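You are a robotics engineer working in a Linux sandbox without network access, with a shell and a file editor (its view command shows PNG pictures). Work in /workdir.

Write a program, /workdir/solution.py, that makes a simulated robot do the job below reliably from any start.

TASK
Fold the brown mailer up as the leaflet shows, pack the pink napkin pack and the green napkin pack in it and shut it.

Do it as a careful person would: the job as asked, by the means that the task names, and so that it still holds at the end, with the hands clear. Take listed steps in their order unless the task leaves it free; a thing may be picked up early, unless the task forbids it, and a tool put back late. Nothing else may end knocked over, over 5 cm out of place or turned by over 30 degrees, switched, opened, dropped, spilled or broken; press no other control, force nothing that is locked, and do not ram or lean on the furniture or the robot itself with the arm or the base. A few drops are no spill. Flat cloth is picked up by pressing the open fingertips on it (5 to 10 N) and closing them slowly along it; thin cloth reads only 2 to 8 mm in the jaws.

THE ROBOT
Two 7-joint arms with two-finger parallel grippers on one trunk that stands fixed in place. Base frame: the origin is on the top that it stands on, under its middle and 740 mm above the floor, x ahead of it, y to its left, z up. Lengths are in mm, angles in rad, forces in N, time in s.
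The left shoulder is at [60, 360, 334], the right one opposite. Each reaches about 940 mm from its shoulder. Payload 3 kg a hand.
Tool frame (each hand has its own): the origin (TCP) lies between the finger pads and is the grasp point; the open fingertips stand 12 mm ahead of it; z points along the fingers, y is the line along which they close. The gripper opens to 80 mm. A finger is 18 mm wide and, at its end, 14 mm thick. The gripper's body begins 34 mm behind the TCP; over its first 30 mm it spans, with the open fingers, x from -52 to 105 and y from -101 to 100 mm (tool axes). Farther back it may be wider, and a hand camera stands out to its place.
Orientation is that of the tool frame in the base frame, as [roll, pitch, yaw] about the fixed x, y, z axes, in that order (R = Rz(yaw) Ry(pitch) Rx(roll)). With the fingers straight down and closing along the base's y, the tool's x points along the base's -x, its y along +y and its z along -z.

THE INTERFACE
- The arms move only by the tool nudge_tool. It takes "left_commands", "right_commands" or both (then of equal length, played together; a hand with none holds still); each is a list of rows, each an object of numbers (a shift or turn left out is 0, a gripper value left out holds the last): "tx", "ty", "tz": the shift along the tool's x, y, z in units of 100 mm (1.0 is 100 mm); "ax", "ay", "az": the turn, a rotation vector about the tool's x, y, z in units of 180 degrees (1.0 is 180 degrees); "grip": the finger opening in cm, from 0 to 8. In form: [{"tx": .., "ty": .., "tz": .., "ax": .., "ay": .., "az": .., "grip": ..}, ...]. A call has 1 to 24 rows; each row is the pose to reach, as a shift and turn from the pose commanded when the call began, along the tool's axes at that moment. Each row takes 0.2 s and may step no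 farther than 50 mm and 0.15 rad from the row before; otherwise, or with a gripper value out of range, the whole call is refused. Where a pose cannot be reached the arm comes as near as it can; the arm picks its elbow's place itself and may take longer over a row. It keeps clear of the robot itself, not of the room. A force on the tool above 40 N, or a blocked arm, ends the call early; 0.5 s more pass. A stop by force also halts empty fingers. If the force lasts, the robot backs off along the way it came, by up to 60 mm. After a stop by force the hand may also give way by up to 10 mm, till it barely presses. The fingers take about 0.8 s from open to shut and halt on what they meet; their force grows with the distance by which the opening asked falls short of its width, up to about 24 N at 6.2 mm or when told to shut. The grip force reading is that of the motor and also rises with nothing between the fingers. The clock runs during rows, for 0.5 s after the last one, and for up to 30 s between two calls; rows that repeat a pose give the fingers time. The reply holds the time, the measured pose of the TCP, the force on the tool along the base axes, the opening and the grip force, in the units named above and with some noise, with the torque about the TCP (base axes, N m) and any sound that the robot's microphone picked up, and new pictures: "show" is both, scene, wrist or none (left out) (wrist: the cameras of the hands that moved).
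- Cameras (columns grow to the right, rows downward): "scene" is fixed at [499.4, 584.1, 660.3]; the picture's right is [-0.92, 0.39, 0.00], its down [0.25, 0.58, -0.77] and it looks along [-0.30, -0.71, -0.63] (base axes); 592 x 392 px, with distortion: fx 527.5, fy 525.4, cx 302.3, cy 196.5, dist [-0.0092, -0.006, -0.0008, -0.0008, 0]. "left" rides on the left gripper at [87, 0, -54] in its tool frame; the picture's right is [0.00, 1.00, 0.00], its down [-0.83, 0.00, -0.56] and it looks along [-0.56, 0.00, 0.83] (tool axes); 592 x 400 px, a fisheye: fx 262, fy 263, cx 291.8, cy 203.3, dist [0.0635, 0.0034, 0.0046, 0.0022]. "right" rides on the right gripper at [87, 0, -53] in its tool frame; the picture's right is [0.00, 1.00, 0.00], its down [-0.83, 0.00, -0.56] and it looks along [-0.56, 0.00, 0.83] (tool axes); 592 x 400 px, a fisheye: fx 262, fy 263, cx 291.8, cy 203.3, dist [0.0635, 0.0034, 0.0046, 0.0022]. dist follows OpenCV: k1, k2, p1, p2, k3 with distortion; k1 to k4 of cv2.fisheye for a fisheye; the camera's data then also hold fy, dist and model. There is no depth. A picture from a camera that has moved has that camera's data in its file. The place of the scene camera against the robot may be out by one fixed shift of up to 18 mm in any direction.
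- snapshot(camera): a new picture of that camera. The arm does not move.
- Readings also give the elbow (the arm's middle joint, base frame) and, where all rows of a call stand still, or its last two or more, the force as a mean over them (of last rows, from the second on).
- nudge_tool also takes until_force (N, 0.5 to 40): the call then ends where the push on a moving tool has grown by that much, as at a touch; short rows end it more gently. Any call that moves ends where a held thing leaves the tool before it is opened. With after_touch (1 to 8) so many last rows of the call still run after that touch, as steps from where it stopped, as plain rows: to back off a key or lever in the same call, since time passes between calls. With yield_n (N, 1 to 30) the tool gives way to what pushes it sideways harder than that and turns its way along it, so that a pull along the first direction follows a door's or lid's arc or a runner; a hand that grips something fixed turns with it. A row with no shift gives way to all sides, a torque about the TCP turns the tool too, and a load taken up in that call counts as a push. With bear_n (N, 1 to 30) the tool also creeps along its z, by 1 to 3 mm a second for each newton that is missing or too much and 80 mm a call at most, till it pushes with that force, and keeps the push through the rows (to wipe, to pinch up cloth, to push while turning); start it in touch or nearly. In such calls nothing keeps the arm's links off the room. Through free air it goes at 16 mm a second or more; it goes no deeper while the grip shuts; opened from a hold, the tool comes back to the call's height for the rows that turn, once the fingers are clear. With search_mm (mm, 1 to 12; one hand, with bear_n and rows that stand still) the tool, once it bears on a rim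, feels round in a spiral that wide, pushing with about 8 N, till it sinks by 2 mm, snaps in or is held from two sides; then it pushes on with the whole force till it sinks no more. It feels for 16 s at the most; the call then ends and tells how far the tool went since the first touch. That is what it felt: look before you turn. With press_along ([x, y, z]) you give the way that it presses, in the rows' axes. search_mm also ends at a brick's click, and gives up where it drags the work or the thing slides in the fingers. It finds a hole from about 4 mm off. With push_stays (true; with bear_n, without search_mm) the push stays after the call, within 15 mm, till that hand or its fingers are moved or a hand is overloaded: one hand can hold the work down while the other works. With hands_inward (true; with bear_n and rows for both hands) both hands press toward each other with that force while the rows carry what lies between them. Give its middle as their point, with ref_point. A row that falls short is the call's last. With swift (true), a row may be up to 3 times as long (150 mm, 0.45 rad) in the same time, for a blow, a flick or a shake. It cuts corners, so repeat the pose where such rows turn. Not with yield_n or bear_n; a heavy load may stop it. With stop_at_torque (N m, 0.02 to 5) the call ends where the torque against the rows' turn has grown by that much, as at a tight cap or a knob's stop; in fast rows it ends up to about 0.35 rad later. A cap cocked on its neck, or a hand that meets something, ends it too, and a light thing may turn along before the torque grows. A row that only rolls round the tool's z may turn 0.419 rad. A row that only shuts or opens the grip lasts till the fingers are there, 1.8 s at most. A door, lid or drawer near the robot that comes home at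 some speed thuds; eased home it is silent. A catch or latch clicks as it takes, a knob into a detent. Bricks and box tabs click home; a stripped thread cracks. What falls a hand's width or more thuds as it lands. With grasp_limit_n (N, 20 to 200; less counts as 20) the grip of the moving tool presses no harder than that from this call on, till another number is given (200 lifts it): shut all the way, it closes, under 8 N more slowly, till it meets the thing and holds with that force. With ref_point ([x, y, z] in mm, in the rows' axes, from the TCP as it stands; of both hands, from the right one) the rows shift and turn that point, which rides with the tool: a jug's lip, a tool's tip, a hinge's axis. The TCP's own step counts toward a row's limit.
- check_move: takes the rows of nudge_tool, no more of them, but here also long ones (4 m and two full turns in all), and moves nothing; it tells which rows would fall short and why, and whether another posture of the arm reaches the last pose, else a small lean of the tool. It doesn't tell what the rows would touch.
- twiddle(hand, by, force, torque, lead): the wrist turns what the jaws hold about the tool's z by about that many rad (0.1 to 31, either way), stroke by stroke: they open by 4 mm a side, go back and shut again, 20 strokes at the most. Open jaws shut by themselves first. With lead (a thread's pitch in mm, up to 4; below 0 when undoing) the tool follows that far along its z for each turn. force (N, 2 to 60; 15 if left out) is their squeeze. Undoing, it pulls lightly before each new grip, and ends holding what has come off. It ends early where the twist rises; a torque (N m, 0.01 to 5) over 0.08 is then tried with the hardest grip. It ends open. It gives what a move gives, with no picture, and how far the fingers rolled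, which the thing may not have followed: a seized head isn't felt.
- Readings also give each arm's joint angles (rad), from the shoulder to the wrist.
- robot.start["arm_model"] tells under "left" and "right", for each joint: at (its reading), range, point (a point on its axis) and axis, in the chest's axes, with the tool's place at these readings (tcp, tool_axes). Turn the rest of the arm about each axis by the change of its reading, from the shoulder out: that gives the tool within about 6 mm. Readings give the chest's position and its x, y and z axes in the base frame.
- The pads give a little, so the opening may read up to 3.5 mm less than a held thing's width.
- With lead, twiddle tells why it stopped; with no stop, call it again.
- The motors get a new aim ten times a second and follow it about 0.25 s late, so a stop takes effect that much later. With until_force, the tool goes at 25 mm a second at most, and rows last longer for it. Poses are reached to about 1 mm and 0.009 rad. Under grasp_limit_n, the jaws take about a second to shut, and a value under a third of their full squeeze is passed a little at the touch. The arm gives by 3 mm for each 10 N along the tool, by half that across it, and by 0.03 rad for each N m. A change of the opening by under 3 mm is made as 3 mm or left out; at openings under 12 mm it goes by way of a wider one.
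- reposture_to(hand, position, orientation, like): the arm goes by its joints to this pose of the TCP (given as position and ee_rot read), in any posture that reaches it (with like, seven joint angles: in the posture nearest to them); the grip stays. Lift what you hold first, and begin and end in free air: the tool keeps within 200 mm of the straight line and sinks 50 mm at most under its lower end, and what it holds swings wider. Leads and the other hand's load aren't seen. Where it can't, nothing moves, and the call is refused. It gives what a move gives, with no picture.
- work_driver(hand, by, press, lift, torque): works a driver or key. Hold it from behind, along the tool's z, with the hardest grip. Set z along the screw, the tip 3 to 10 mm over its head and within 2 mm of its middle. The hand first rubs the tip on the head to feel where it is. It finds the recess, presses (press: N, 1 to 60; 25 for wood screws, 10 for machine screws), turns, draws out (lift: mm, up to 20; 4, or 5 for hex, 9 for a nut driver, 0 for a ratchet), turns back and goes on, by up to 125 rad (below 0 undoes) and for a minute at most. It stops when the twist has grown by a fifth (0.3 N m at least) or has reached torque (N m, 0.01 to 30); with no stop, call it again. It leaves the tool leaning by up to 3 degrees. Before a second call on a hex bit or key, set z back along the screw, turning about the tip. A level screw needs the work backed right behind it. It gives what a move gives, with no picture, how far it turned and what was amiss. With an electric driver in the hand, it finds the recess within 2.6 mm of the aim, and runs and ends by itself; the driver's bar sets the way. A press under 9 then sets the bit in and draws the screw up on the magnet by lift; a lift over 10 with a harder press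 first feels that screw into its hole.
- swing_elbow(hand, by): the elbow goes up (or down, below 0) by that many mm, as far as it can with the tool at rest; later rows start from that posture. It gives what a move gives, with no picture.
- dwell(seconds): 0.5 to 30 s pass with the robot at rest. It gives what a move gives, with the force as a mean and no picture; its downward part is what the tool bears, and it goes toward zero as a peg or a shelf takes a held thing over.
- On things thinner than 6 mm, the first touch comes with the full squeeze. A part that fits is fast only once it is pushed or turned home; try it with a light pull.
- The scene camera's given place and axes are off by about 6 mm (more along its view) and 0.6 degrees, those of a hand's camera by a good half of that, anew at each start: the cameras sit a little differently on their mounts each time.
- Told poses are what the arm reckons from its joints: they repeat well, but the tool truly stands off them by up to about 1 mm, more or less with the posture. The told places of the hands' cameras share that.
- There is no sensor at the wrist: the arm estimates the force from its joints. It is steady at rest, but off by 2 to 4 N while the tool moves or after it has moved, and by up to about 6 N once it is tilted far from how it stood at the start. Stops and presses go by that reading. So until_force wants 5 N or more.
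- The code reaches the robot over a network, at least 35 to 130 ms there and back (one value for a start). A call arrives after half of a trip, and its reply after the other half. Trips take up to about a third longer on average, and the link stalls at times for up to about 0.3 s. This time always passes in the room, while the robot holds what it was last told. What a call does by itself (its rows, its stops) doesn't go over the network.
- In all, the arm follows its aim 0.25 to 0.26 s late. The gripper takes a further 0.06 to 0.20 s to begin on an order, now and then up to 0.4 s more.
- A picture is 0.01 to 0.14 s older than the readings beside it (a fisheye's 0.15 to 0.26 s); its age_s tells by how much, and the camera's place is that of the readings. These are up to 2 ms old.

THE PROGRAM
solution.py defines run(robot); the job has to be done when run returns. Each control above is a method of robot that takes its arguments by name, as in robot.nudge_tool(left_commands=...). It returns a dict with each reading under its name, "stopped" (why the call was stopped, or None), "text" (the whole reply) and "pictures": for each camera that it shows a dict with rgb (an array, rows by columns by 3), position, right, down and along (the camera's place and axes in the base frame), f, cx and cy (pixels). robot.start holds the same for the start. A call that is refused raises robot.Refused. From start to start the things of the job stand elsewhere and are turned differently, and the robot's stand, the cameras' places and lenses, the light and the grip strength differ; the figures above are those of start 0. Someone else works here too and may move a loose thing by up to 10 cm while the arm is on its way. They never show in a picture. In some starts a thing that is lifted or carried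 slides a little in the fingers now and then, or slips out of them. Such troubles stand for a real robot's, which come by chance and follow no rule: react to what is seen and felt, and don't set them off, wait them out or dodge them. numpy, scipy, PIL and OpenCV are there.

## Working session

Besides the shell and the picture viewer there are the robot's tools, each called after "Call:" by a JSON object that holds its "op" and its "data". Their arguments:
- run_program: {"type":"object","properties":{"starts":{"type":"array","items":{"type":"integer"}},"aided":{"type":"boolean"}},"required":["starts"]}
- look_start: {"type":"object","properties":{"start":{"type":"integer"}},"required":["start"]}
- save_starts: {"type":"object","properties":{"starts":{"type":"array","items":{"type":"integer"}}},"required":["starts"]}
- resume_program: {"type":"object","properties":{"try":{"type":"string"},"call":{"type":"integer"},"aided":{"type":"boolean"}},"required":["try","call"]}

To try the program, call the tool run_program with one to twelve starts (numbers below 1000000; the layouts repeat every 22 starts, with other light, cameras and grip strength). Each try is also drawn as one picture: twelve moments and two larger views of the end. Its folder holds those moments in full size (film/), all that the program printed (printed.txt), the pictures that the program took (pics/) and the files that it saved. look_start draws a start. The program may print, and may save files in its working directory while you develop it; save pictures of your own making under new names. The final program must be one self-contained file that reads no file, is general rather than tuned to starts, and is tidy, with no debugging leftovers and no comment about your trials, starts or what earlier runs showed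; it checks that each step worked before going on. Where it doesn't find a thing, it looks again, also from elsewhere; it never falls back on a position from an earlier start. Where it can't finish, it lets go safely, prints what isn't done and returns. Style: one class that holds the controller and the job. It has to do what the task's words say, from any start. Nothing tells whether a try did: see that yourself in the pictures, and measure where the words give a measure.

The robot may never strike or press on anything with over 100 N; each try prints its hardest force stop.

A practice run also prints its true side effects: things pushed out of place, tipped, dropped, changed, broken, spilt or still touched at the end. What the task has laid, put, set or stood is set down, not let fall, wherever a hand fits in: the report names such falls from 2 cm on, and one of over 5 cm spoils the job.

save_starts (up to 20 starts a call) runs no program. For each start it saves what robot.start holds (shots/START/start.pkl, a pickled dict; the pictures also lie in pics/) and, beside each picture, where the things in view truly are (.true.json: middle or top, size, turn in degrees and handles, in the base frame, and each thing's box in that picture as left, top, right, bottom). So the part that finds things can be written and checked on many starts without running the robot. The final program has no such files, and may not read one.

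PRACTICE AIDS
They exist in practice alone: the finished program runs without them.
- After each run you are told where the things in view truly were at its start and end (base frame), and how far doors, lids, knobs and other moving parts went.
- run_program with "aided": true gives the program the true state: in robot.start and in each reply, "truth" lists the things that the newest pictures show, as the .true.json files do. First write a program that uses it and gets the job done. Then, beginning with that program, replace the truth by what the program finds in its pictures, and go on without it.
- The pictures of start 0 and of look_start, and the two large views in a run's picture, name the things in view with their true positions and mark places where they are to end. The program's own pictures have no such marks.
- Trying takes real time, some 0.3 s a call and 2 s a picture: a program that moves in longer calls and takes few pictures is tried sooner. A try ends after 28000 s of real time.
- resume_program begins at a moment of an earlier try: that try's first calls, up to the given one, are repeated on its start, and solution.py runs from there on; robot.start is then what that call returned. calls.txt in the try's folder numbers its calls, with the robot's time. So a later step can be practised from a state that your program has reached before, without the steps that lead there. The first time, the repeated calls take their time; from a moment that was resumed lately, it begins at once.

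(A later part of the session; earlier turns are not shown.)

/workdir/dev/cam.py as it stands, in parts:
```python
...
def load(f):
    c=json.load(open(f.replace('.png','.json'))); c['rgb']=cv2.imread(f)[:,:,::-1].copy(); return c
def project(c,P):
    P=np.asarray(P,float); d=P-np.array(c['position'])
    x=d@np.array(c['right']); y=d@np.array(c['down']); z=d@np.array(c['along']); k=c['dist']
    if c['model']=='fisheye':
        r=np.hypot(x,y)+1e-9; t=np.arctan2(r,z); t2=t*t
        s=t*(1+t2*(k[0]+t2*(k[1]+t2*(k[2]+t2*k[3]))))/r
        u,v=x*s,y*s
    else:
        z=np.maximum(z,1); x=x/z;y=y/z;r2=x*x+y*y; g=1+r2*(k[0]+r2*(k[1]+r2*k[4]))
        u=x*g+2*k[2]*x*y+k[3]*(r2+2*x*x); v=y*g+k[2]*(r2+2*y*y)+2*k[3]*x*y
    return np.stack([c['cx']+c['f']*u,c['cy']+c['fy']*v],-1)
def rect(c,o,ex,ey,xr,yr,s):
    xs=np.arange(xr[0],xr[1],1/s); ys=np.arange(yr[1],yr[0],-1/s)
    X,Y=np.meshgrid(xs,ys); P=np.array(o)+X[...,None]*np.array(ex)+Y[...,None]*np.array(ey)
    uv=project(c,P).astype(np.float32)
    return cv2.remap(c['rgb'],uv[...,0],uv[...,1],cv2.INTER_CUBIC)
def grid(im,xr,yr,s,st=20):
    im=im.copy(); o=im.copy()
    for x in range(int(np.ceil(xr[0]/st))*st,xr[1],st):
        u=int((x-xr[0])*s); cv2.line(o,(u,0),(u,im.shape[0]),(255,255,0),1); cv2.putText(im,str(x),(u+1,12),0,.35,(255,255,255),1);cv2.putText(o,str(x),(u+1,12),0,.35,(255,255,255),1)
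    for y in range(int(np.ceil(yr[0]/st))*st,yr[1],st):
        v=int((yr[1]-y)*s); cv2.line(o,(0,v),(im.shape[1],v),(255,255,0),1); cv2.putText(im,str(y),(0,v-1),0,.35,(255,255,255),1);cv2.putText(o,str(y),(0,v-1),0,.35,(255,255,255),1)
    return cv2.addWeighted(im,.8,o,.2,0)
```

View /workdir/v/a.png

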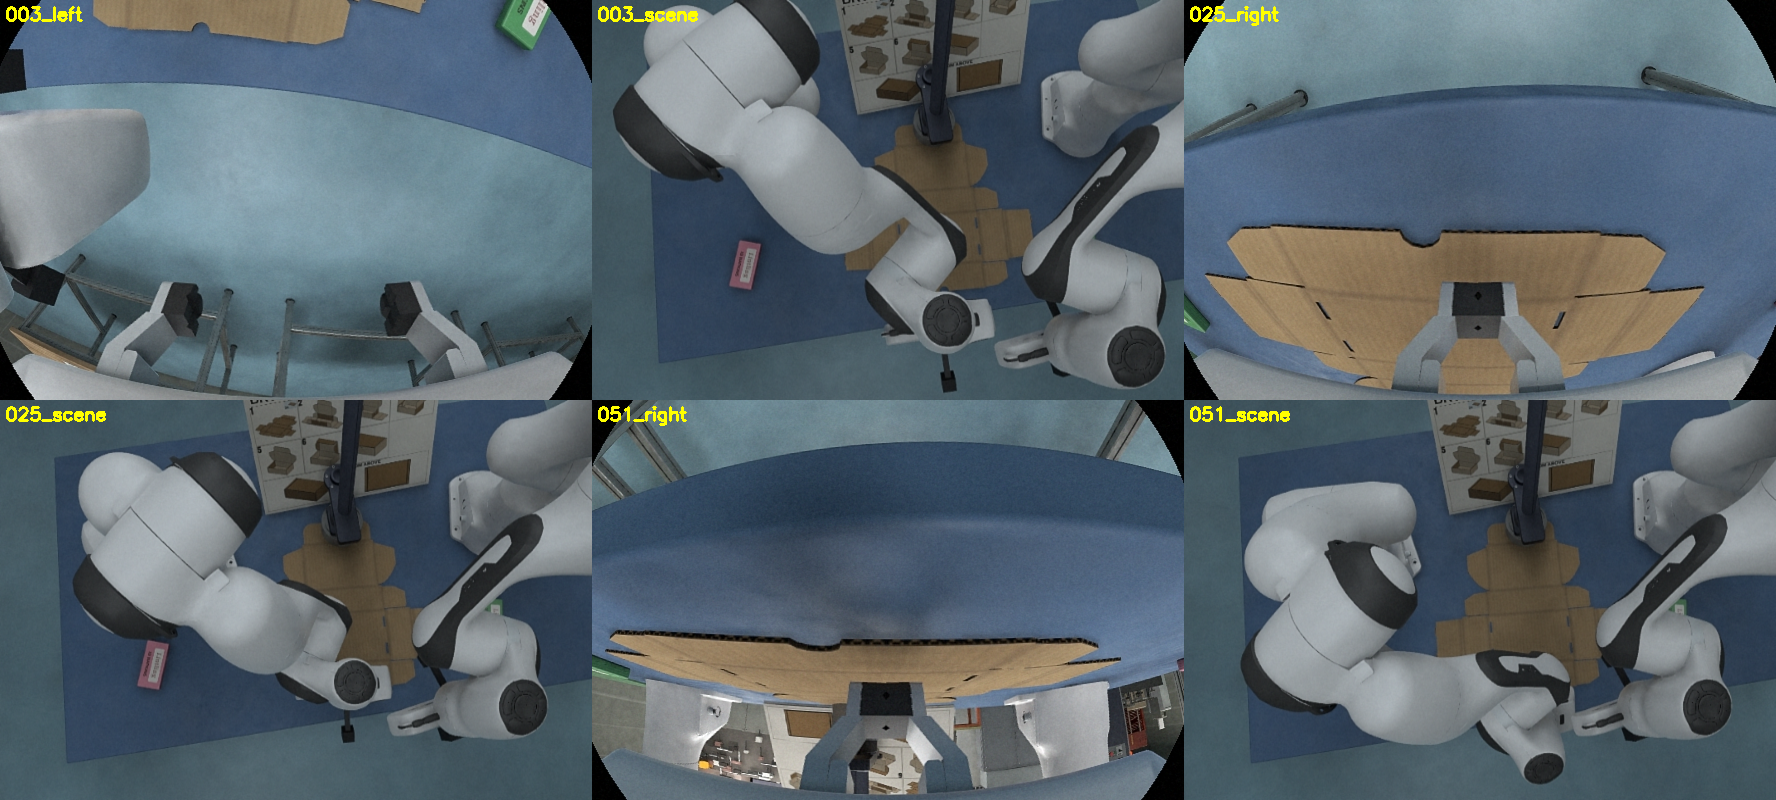

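Call:
{"op": "save_starts", "data": {"starts": [24,25,26,27,28,29,30,31,32,33,34,35,36,37,38,39,40,41,42,43]}}

```text
shots/24: start.pkl, pics/000_scene.true.json, pics/000_right.true.json, pics/000_left.true.json
shots/25: start.pkl, pics/000_scene.true.json, pics/000_right.true.json, pics/000_left.true.json
shots/26: start.pkl, pics/000_scene.true.json, pics/000_right.true.json, pics/000_left.true.json
shots/27: start.pkl, pics/000_scene.true.json, pics/000_right.true.json, pics/000_left.true.json
shots/28: start.pkl, pics/000_scene.true.json, pics/000_right.true.json, pics/000_left.true.json
shots/29: start.pkl, pics/000_scene.true.json, pics/000_right.true.json, pics/000_left.true.json
shots/30: start.pkl, pics/000_scene.true.json, pics/000_right.true.json, pics/000_left.true.json
shots/31: start.pkl, pics/000_scene.true.json, pics/000_right.true.json, pics/000_left.true.json
shots/32: start.pkl, pics/000_scene.true.json, pics/000_right.true.json, pics/000_left.true.json
shots/33: start.pkl, pics/000_scene.true.json, pics/000_right.true.json, pics/000_left.true.json
shots/34: start.pkl, pics/000_scene.true.json, pics/000_right.true.json, pics/000_left.true.json
shots/35: start.pkl, pics/000_scene.true.json, pics/000_right.true.json, pics/000_left.true.json
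shots/36: start.pkl, pics/000_scene.true.json, pics/000_right.true.json, pics/000_left.true.json
shots/37: start.pkl, pics/000_scene.true.json, pics/000_right.true.json, pics/000_left.true.json
shots/38: start.pkl, pics/000_scene.true.json, pics/000_right.true.json, pics/000_left.true.json
shots/39: start.pkl, pics/000_scene.true.json, pics/000_right.true.json, pics/000_left.true.json
shots/40: start.pkl, pics/000_scene.true.json, pics/000_right.true.json, pics/000_left.true.json
shots/41: start.pkl, pics/000_scene.true.json, pics/000_right.true.json, pics/000_left.true.json
shots/42: start.pkl, pics/000_scene.true.json, pics/000_right.true.json, pics/000_left.true.json
shots/43: start.pkl, pics/000_scene.true.json, pics/000_right.true.json, pics/000_left.true.json
```

```bash
cd /workdir/dev; python3 - <<'E'
from cam import *
ims=[]
xr=(-700,700); yr=(-550,700); s=0.27
for L in range(22):
    best=max((L,L+22),key=lambda k:json.load(open(f'../shots/{k}/pics/000_scene.json'))['position'][2])
    c=load(f'../shots/{best}/pics/000_scene.png')
    # right = -Y , up = +X
    im=rect(c,[0,0,0],[0,-1,0],[1,0,0],xr,yr,s)
    im=grid(im,xr,yr,s,200); cv2.putText(im,str(L),(150,40),0,1,(255,0,0),2); ims.append(im)
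while len(ims)%5: ims.append(ims[0]*0)
cv2.imwrite('../v/a.png',np.vstack([np.hstack(ims[i:i+5]) for i in range(0,len(ims),5)])[:,:,::-1])
E
```

```text
(no output)
```

View /workdir/v/a.png

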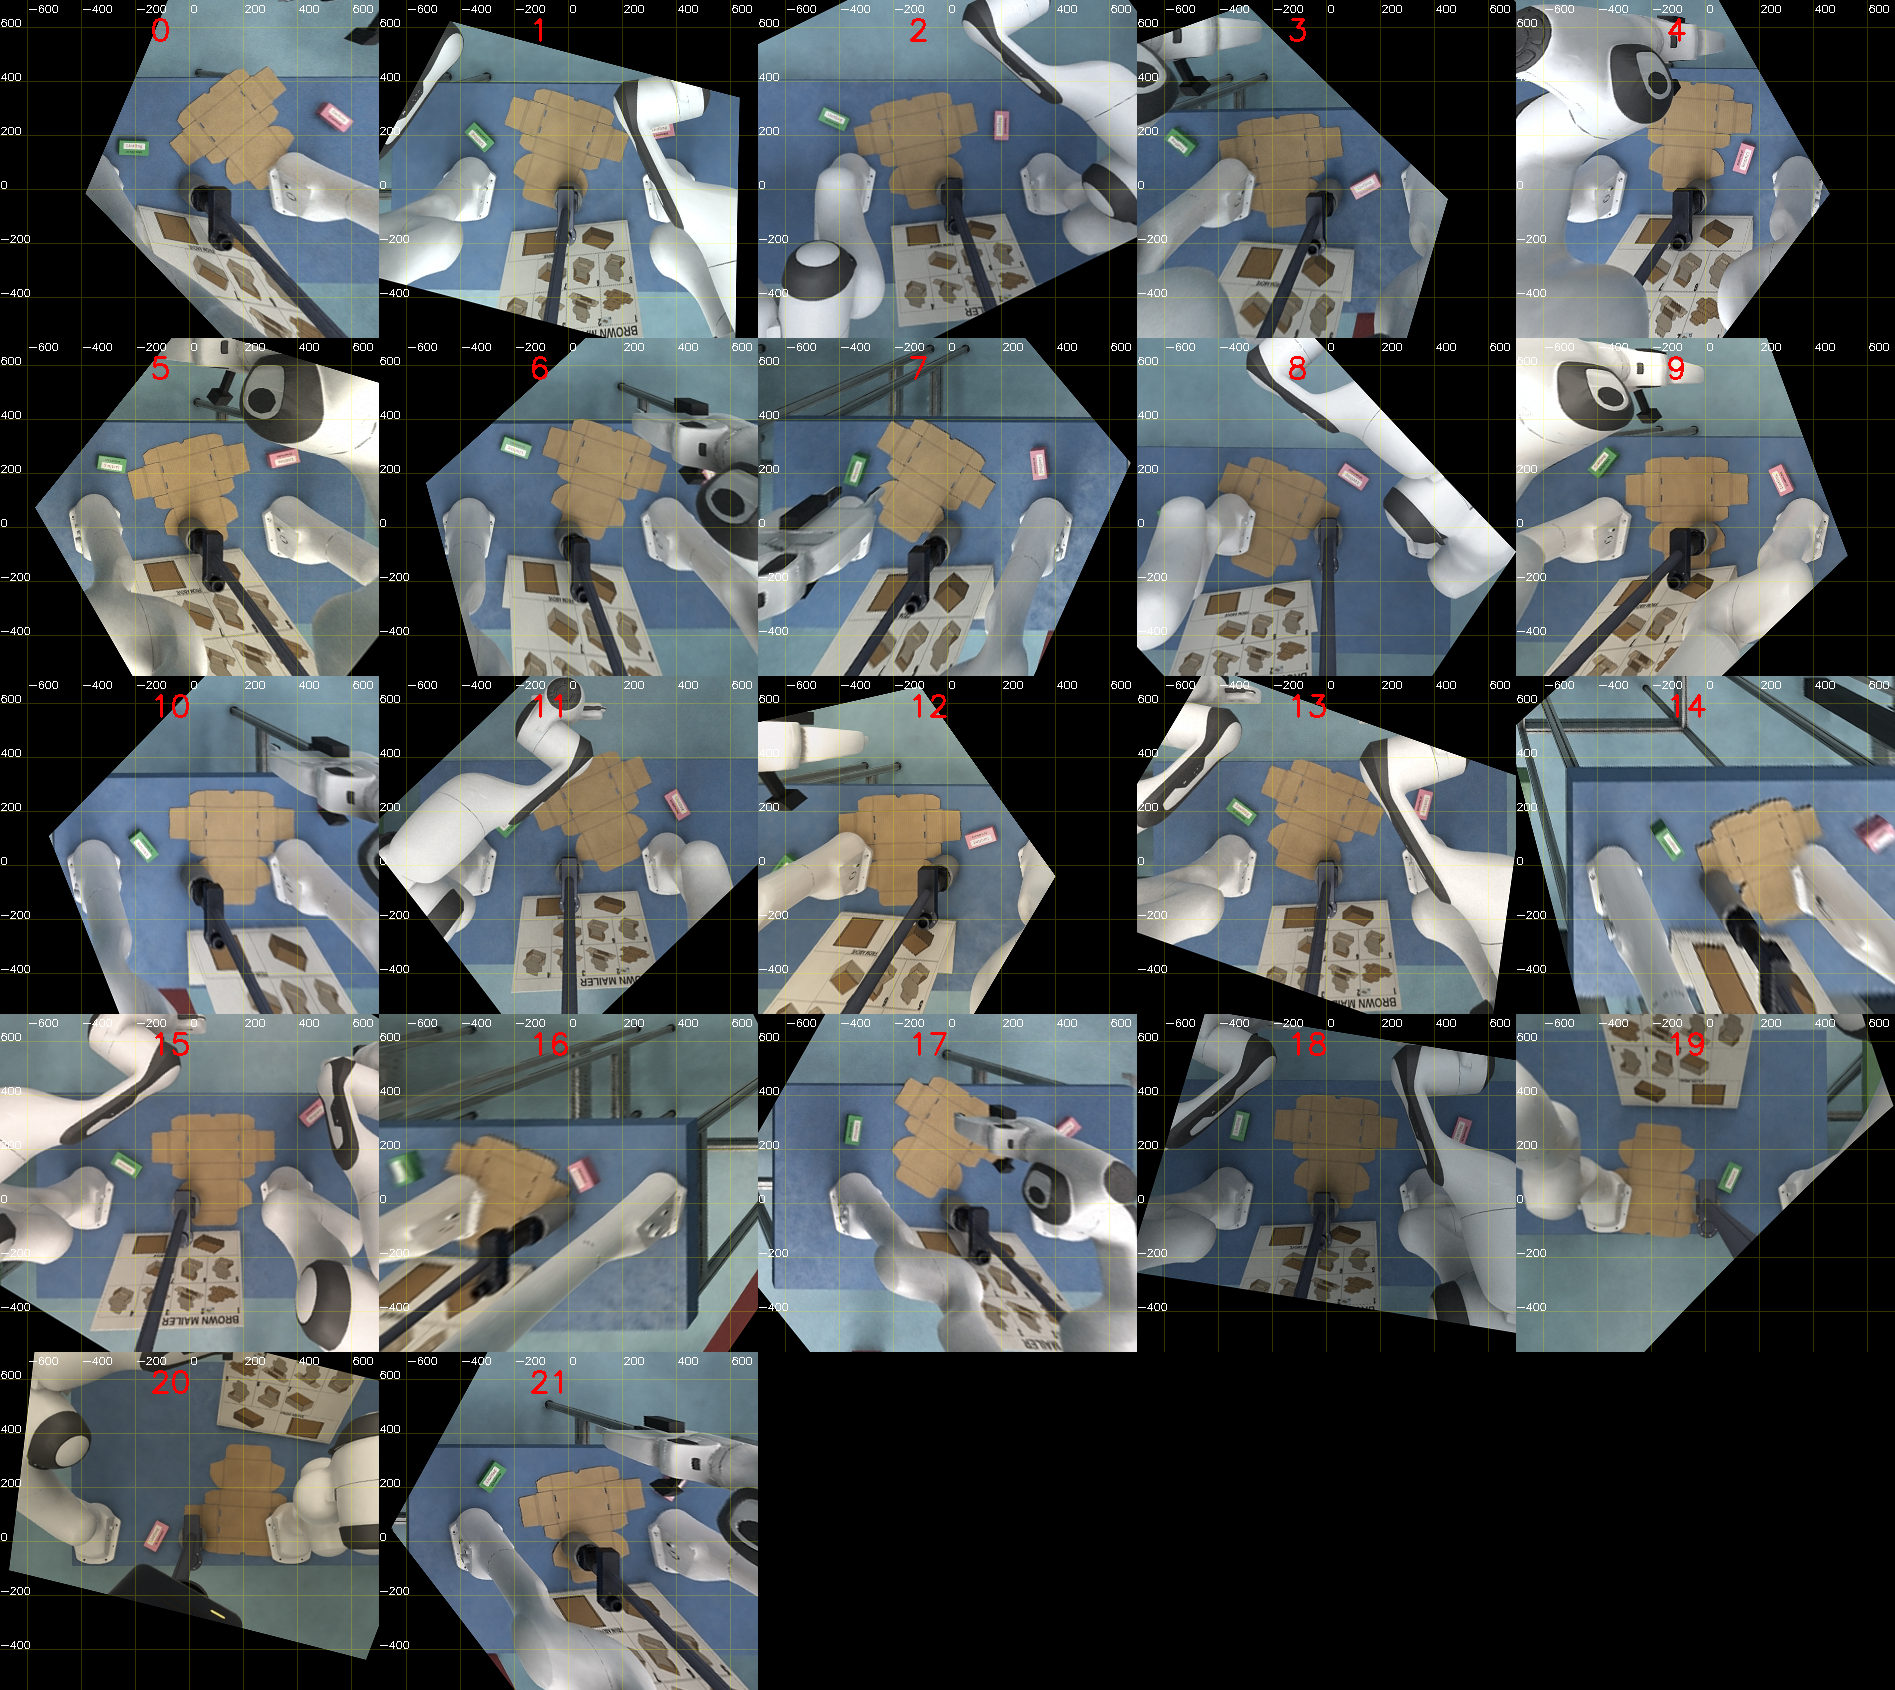

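```bash
cd /workdir/dev; for g in osmesa egl; do MUJOCO_GL=$g timeout 60 python3 -c "
import mujoco,time
m=mujoco.MjModel.from_xml_string('<mujoco><worldbody><geom size=\"1\"/></worldbody></mujoco>'); d=mujoco.MjData(m); mujoco.mj_forward(m,d)
r=mujoco.Renderer(m,240,320); r.update_scene(d); t=time.time(); print(r.render().shape,time.time()-t)
" 2>&1 | tail -1; done; lscpu | grep -E 'Model name|MHz'; grep -h "joint angles\|_position\|ee_rot" ../runs/004_start20/printed.txt | head -12
```

```text
AttributeError: 'NoneType' object has no attribute 'glGetError'
AttributeError: 'NoneType' object has no attribute 'eglQueryString'
left_position: [499.7, -27.3, 399.9]
left_ee_rot: [3.141, 0.002, -3.141]
left_joint angles: [0.604, 0.077, 0.122, 1.796, -0.01, 1.267, 0.73]
right_position: [69.2, -779.7, 287.8]
right_ee_rot: [3.14, 0.0, -3.142]
right_joint angles: [-1.552, -0.33, 0.002, 2.546, 0.002, 0.927, -1.552]
['stopped', 'text', 'time_s', 'left_position', 'left_ee_rot', 'left_contact_force', 'left_wrist_torque', 'left_gripper_width', 'left_grip_force', 'left_joint angles', 'left_elbow', 'right_position', 'right_ee_rot', 'right_contact_force', 'right_wrist_torque', 'right_gripper_width', 'right_grip_force', 'right_joint angles', 'right_elbow', "left joints allow a turn about the tool's z of", 'chest position', 'chest axes', 'truth', 'pictures']
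left_position: [329.7, -230.6, 300.7]
left_ee_rot: [-3.14, 0.286, 2.965]
left_joint angles: [0.916, 0.271, 0.3, 1.852, -0.408, 0.918, 1.257]
right_position: [69.1, -779.7, 287.9]
right_ee_rot: [3.14, 0.0, -3.142]bash: lscpu: command not found
```

```bash
cd /workdir/dev; cat > kin.py <<'E'
import numpy as np
from scipy.spatial.transform import Rotation as Rot
from scipy.spatial import ConvexHull
LO=np.array([-2.862,-1.728,-2.862,0.105,-2.862,-0.576,-3.648]); HI=np.array([2.862,1.728,2.862,3.037,2.862,3.124,2.077])
DH=[(0,0,334),(0,-90,0),(0,90,316),(82.5,90,0),(-82.5,-90,384),(0,90,0),(88,90,0)]
MIR=np.diag([1.,-1,1,1])
def _T(a,al,d):
    c,s=np.cos(np.radians(al)),np.sin(np.radians(al))
    return np.array([[1,0,0,a],[0,c,-s,-s*d],[0,s,c,c*d],[0,0,0,1.]])
TS=[_T(*x) for x in DH]
def rz(t):
    c,s=np.cos(t),np.sin(t); return np.array([[c,-s,0,0],[s,c,0,0],[0,0,1,0],[0,0,0,1.]])
TOOL=rz(np.pi*.75); TOOL[2,3]=207.2
SG=np.array([1,1,1,-1,1,-1,1.]); OFF=np.array([0,0,0,0,0,np.pi,np.pi/4])
def fk(h,q):
    """frames of link0..7 and tool"""
    t=SG*q+OFF; T=np.eye(4); T[:3,3]=[60,-360,0]; F=[T]
    for i in range(7): T=T@TS[i]@rz(t[i]); F.append(T)
    F.append(T@TOOL)
    if h=='left': F=[MIR@f@MIR for f in F]
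    return F
def jac(h,F):
    F=np.array(F); sg=SG*(-1 if h=='left' else 1)
    ax=F[1:8,:3,2]*sg[:,None]
    return np.vstack([np.cross(ax,F[8,:3,3]-F[1:8,:3,3]).T/1000,ax.T])
def logR(R):
    w=np.array([R[2,1]-R[1,2],R[0,2]-R[2,0],R[1,0]-R[0,1]])/2; s=np.linalg.norm(w)
    if s<1e-9: return w
    return w/s*np.arctan2(s,(np.trace(R)-1)/2)
def ik(h,q,p,R,n=30):
    q=np.array(q,float)
    for it in range(n):
        F=fk(h,q); e=np.r_[(p-F[8][:3,3])/1000,logR(R@F[8][:3,:3].T)]
        if np.abs(e).max()<1e-5: break
        J=jac(h,F); free=np.ones(7)
        for k in range(3):
            Jf=J*free; dq=Jf.T@np.linalg.solve(Jf@Jf.T+1e-5*np.eye(6),e)
            bad=((q+dq>HI)&(q>=HI-1e-6))|((q+dq<LO)&(q<=LO+1e-6))
            if not bad.any(): break
            free[bad]=0
        q=np.clip(q+dq*min(1,.3/np.abs(dq).max()),LO,HI)
    return q,np.linalg.norm(e[:3])*1000,np.linalg.norm(e[3:])
def cyl(c,ax,r,a,b,n=12,ch=0):
    ax=np.array(ax,float); ax/=np.linalg.norm(ax); u=np.cross(ax,[.3,.5,.8]); u/=np.linalg.norm(u); v=np.cross(ax,u)
    t=np.arange(n)*2*np.pi/n; ring=np.cos(t)[:,None]*u+np.sin(t)[:,None]*v
    L=[(a,r),(b,r)] if not ch else [(a,r-ch),(a+ch,r),(b-ch,r),(b,r-ch)]
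    return np.vstack([np.array(c)+ax*z+ring*rr for z,rr in L])
def box(x,y,z): return np.array([[a,b,c] for a in x for b in y for c in z],float)
X,Y,Z=np.eye(3)
LINK={0:[np.vstack([box((-154,-60),(-90,90),(0,15)),cyl([0,0,0],Z,75,0,15),cyl([0,0,0],Z,57,100,140),box((-130,-100),(-55,55),(0,75))])],
 1:[np.vstack([cyl([0,0,0],Z,55,-192,-150),cyl([0,0,0],Y,55,-129,0,ch=15)])],
 2:[np.vstack([cyl([0,0,0],Y,55,-194,-150),cyl([0,0,0],Z,55,0,129,ch=15)])],
 3:[np.vstack([cyl([0,0,0],Z,55,-121,-90),cyl([82.5,0,0],Y,55,0,111,ch=15)])],
 4:[np.vstack([cyl([-82.5,0,0],Y,55,95,124),cyl([0,0,0],Z,55,0,111,ch=15)])],
 5:[np.vstack([cyl([0,0,0],Z,55,-265,-210),box((-25,25),(50,95),(-130,-120))]),np.vstack([box((-25,25),(50,95),(-130,-120)),box((-30,30),(80,128),(-55,-45))]),np.vstack([cyl([0,0,0],Y,50,44,130,ch=15),box((-30,30),(80,128),(-55,-45))])],
 6:[np.vstack([cyl([0,0,0],Z,48,-44,56,ch=8),cyl([88,0,0],Y,44,-51,82,ch=8)])],
 7:[np.vstack([cyl([0,0,0],Z,44,52,107),cyl([0,0,84],[1,1,0],20,0,95,ch=5)])]}
# hand in the tool frame
def handpts():
    P=[]
    for z,x,y in [(-34,12,92),(-38,24,99),(-46,30,102),(-70,31.6,103),(-95,30,101),(-104,24,97)]:
        P+=list(box((-x,x),(-y+8,y-8),(z,)))+list(box((-x+7,x-7),(-y,y),(z,)))
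    return np.array(P)
def rbox(c,R,s): return np.array(c)+box((-s[0],s[0]),(-s[1],s[1]),(-s[2],s[2]))@R.T
RC=Rot.from_rotvec([0,-np.radians(34.1),0]).as_matrix()
HAND=[handpts(),box((-53,-30),(-18,18),(-89,-50)),rbox([94.5,0,-70],RC,(13,13,14)),np.vstack([box((31,33),(-5,5),(-102,-90)),box((82,86),(-5,5),(-82,-71))])]
FINGER=np.vstack([box((-10.5,10.5),(8,26.4),(-42,-28)),box((-8.7,8.7),(0,14),(-6,12))])
if __name__=='__main__':
    import pickle,cv2
    from cam import *
    ims=[]
    for s in (2,15,4,10):
        d=pickle.load(open(f'../shots/{s}/start.pkl','rb')); c=d['pictures']['scene']; im=cv2.resize(c['rgb'],None,fx=1.5,fy=1.5)
        for h in ('left','right'):
            F=fk(h,np.array(d[h+'_joint angles'])); print(F[8][:3,3]-d[h+'_position'],logR(F[8][:3,:3].T@Rot.from_euler('xyz',d[h+'_ee_rot']).as_matrix()))
            G=[(F[i],p*([1,-1,1] if h=='left' else 1)) for i in LINK for p in LINK[i]]+[(F[8],p) for p in HAND]+[(F[8],(FINGER+[0,40,0])*[1,k,1]) for k in (1,-1)]
            for T,p in G:
                uv=project(c,p@T[:3,:3].T+T[:3,3])*1.5+.25
                cv2.polylines(im,[cv2.convexHull(uv.astype(np.int32))],True,(255,0,0),1)
        ims.append(cv2.resize(im,(888,600)))
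    cv2.imwrite('../v/a.png',np.vstack([np.hstack(ims[:2]),np.hstack(ims[2:])])[:,:,::-1])
E
python3 kin.py
```

```text
[-0.12201967  0.01842223 -0.23321657] [ 1.08448166e-03  8.06014454e-06 -4.93686368e-04]
[ 0.19358006 -0.4192747  -0.1526229 ] [-1.44760461e-05  8.39123965e-04 -2.59143154e-03]
[-0.21438058 -0.14687215 -0.56278606] [ 0.000123   -0.0011441  -0.00061085]
[-0.01627809 -0.68245248  0.70834019] [-0.0012207   0.00240599 -0.00276062]
[ 0.2869775  -0.24065736  0.31408054] [ 0.00111067  0.00058179 -0.00112336]
[-0.16822118  0.35851092 -0.28372216] [0.00067089 0.00068235 0.00057879]
[0.04461335 0.37455809 0.664944  ] [ 0.00120367  0.00016876 -0.00089462]
[-0.84061269  0.13980688 -0.23892306] [ 0.00100163 -0.00038113 -0.00075312]
```

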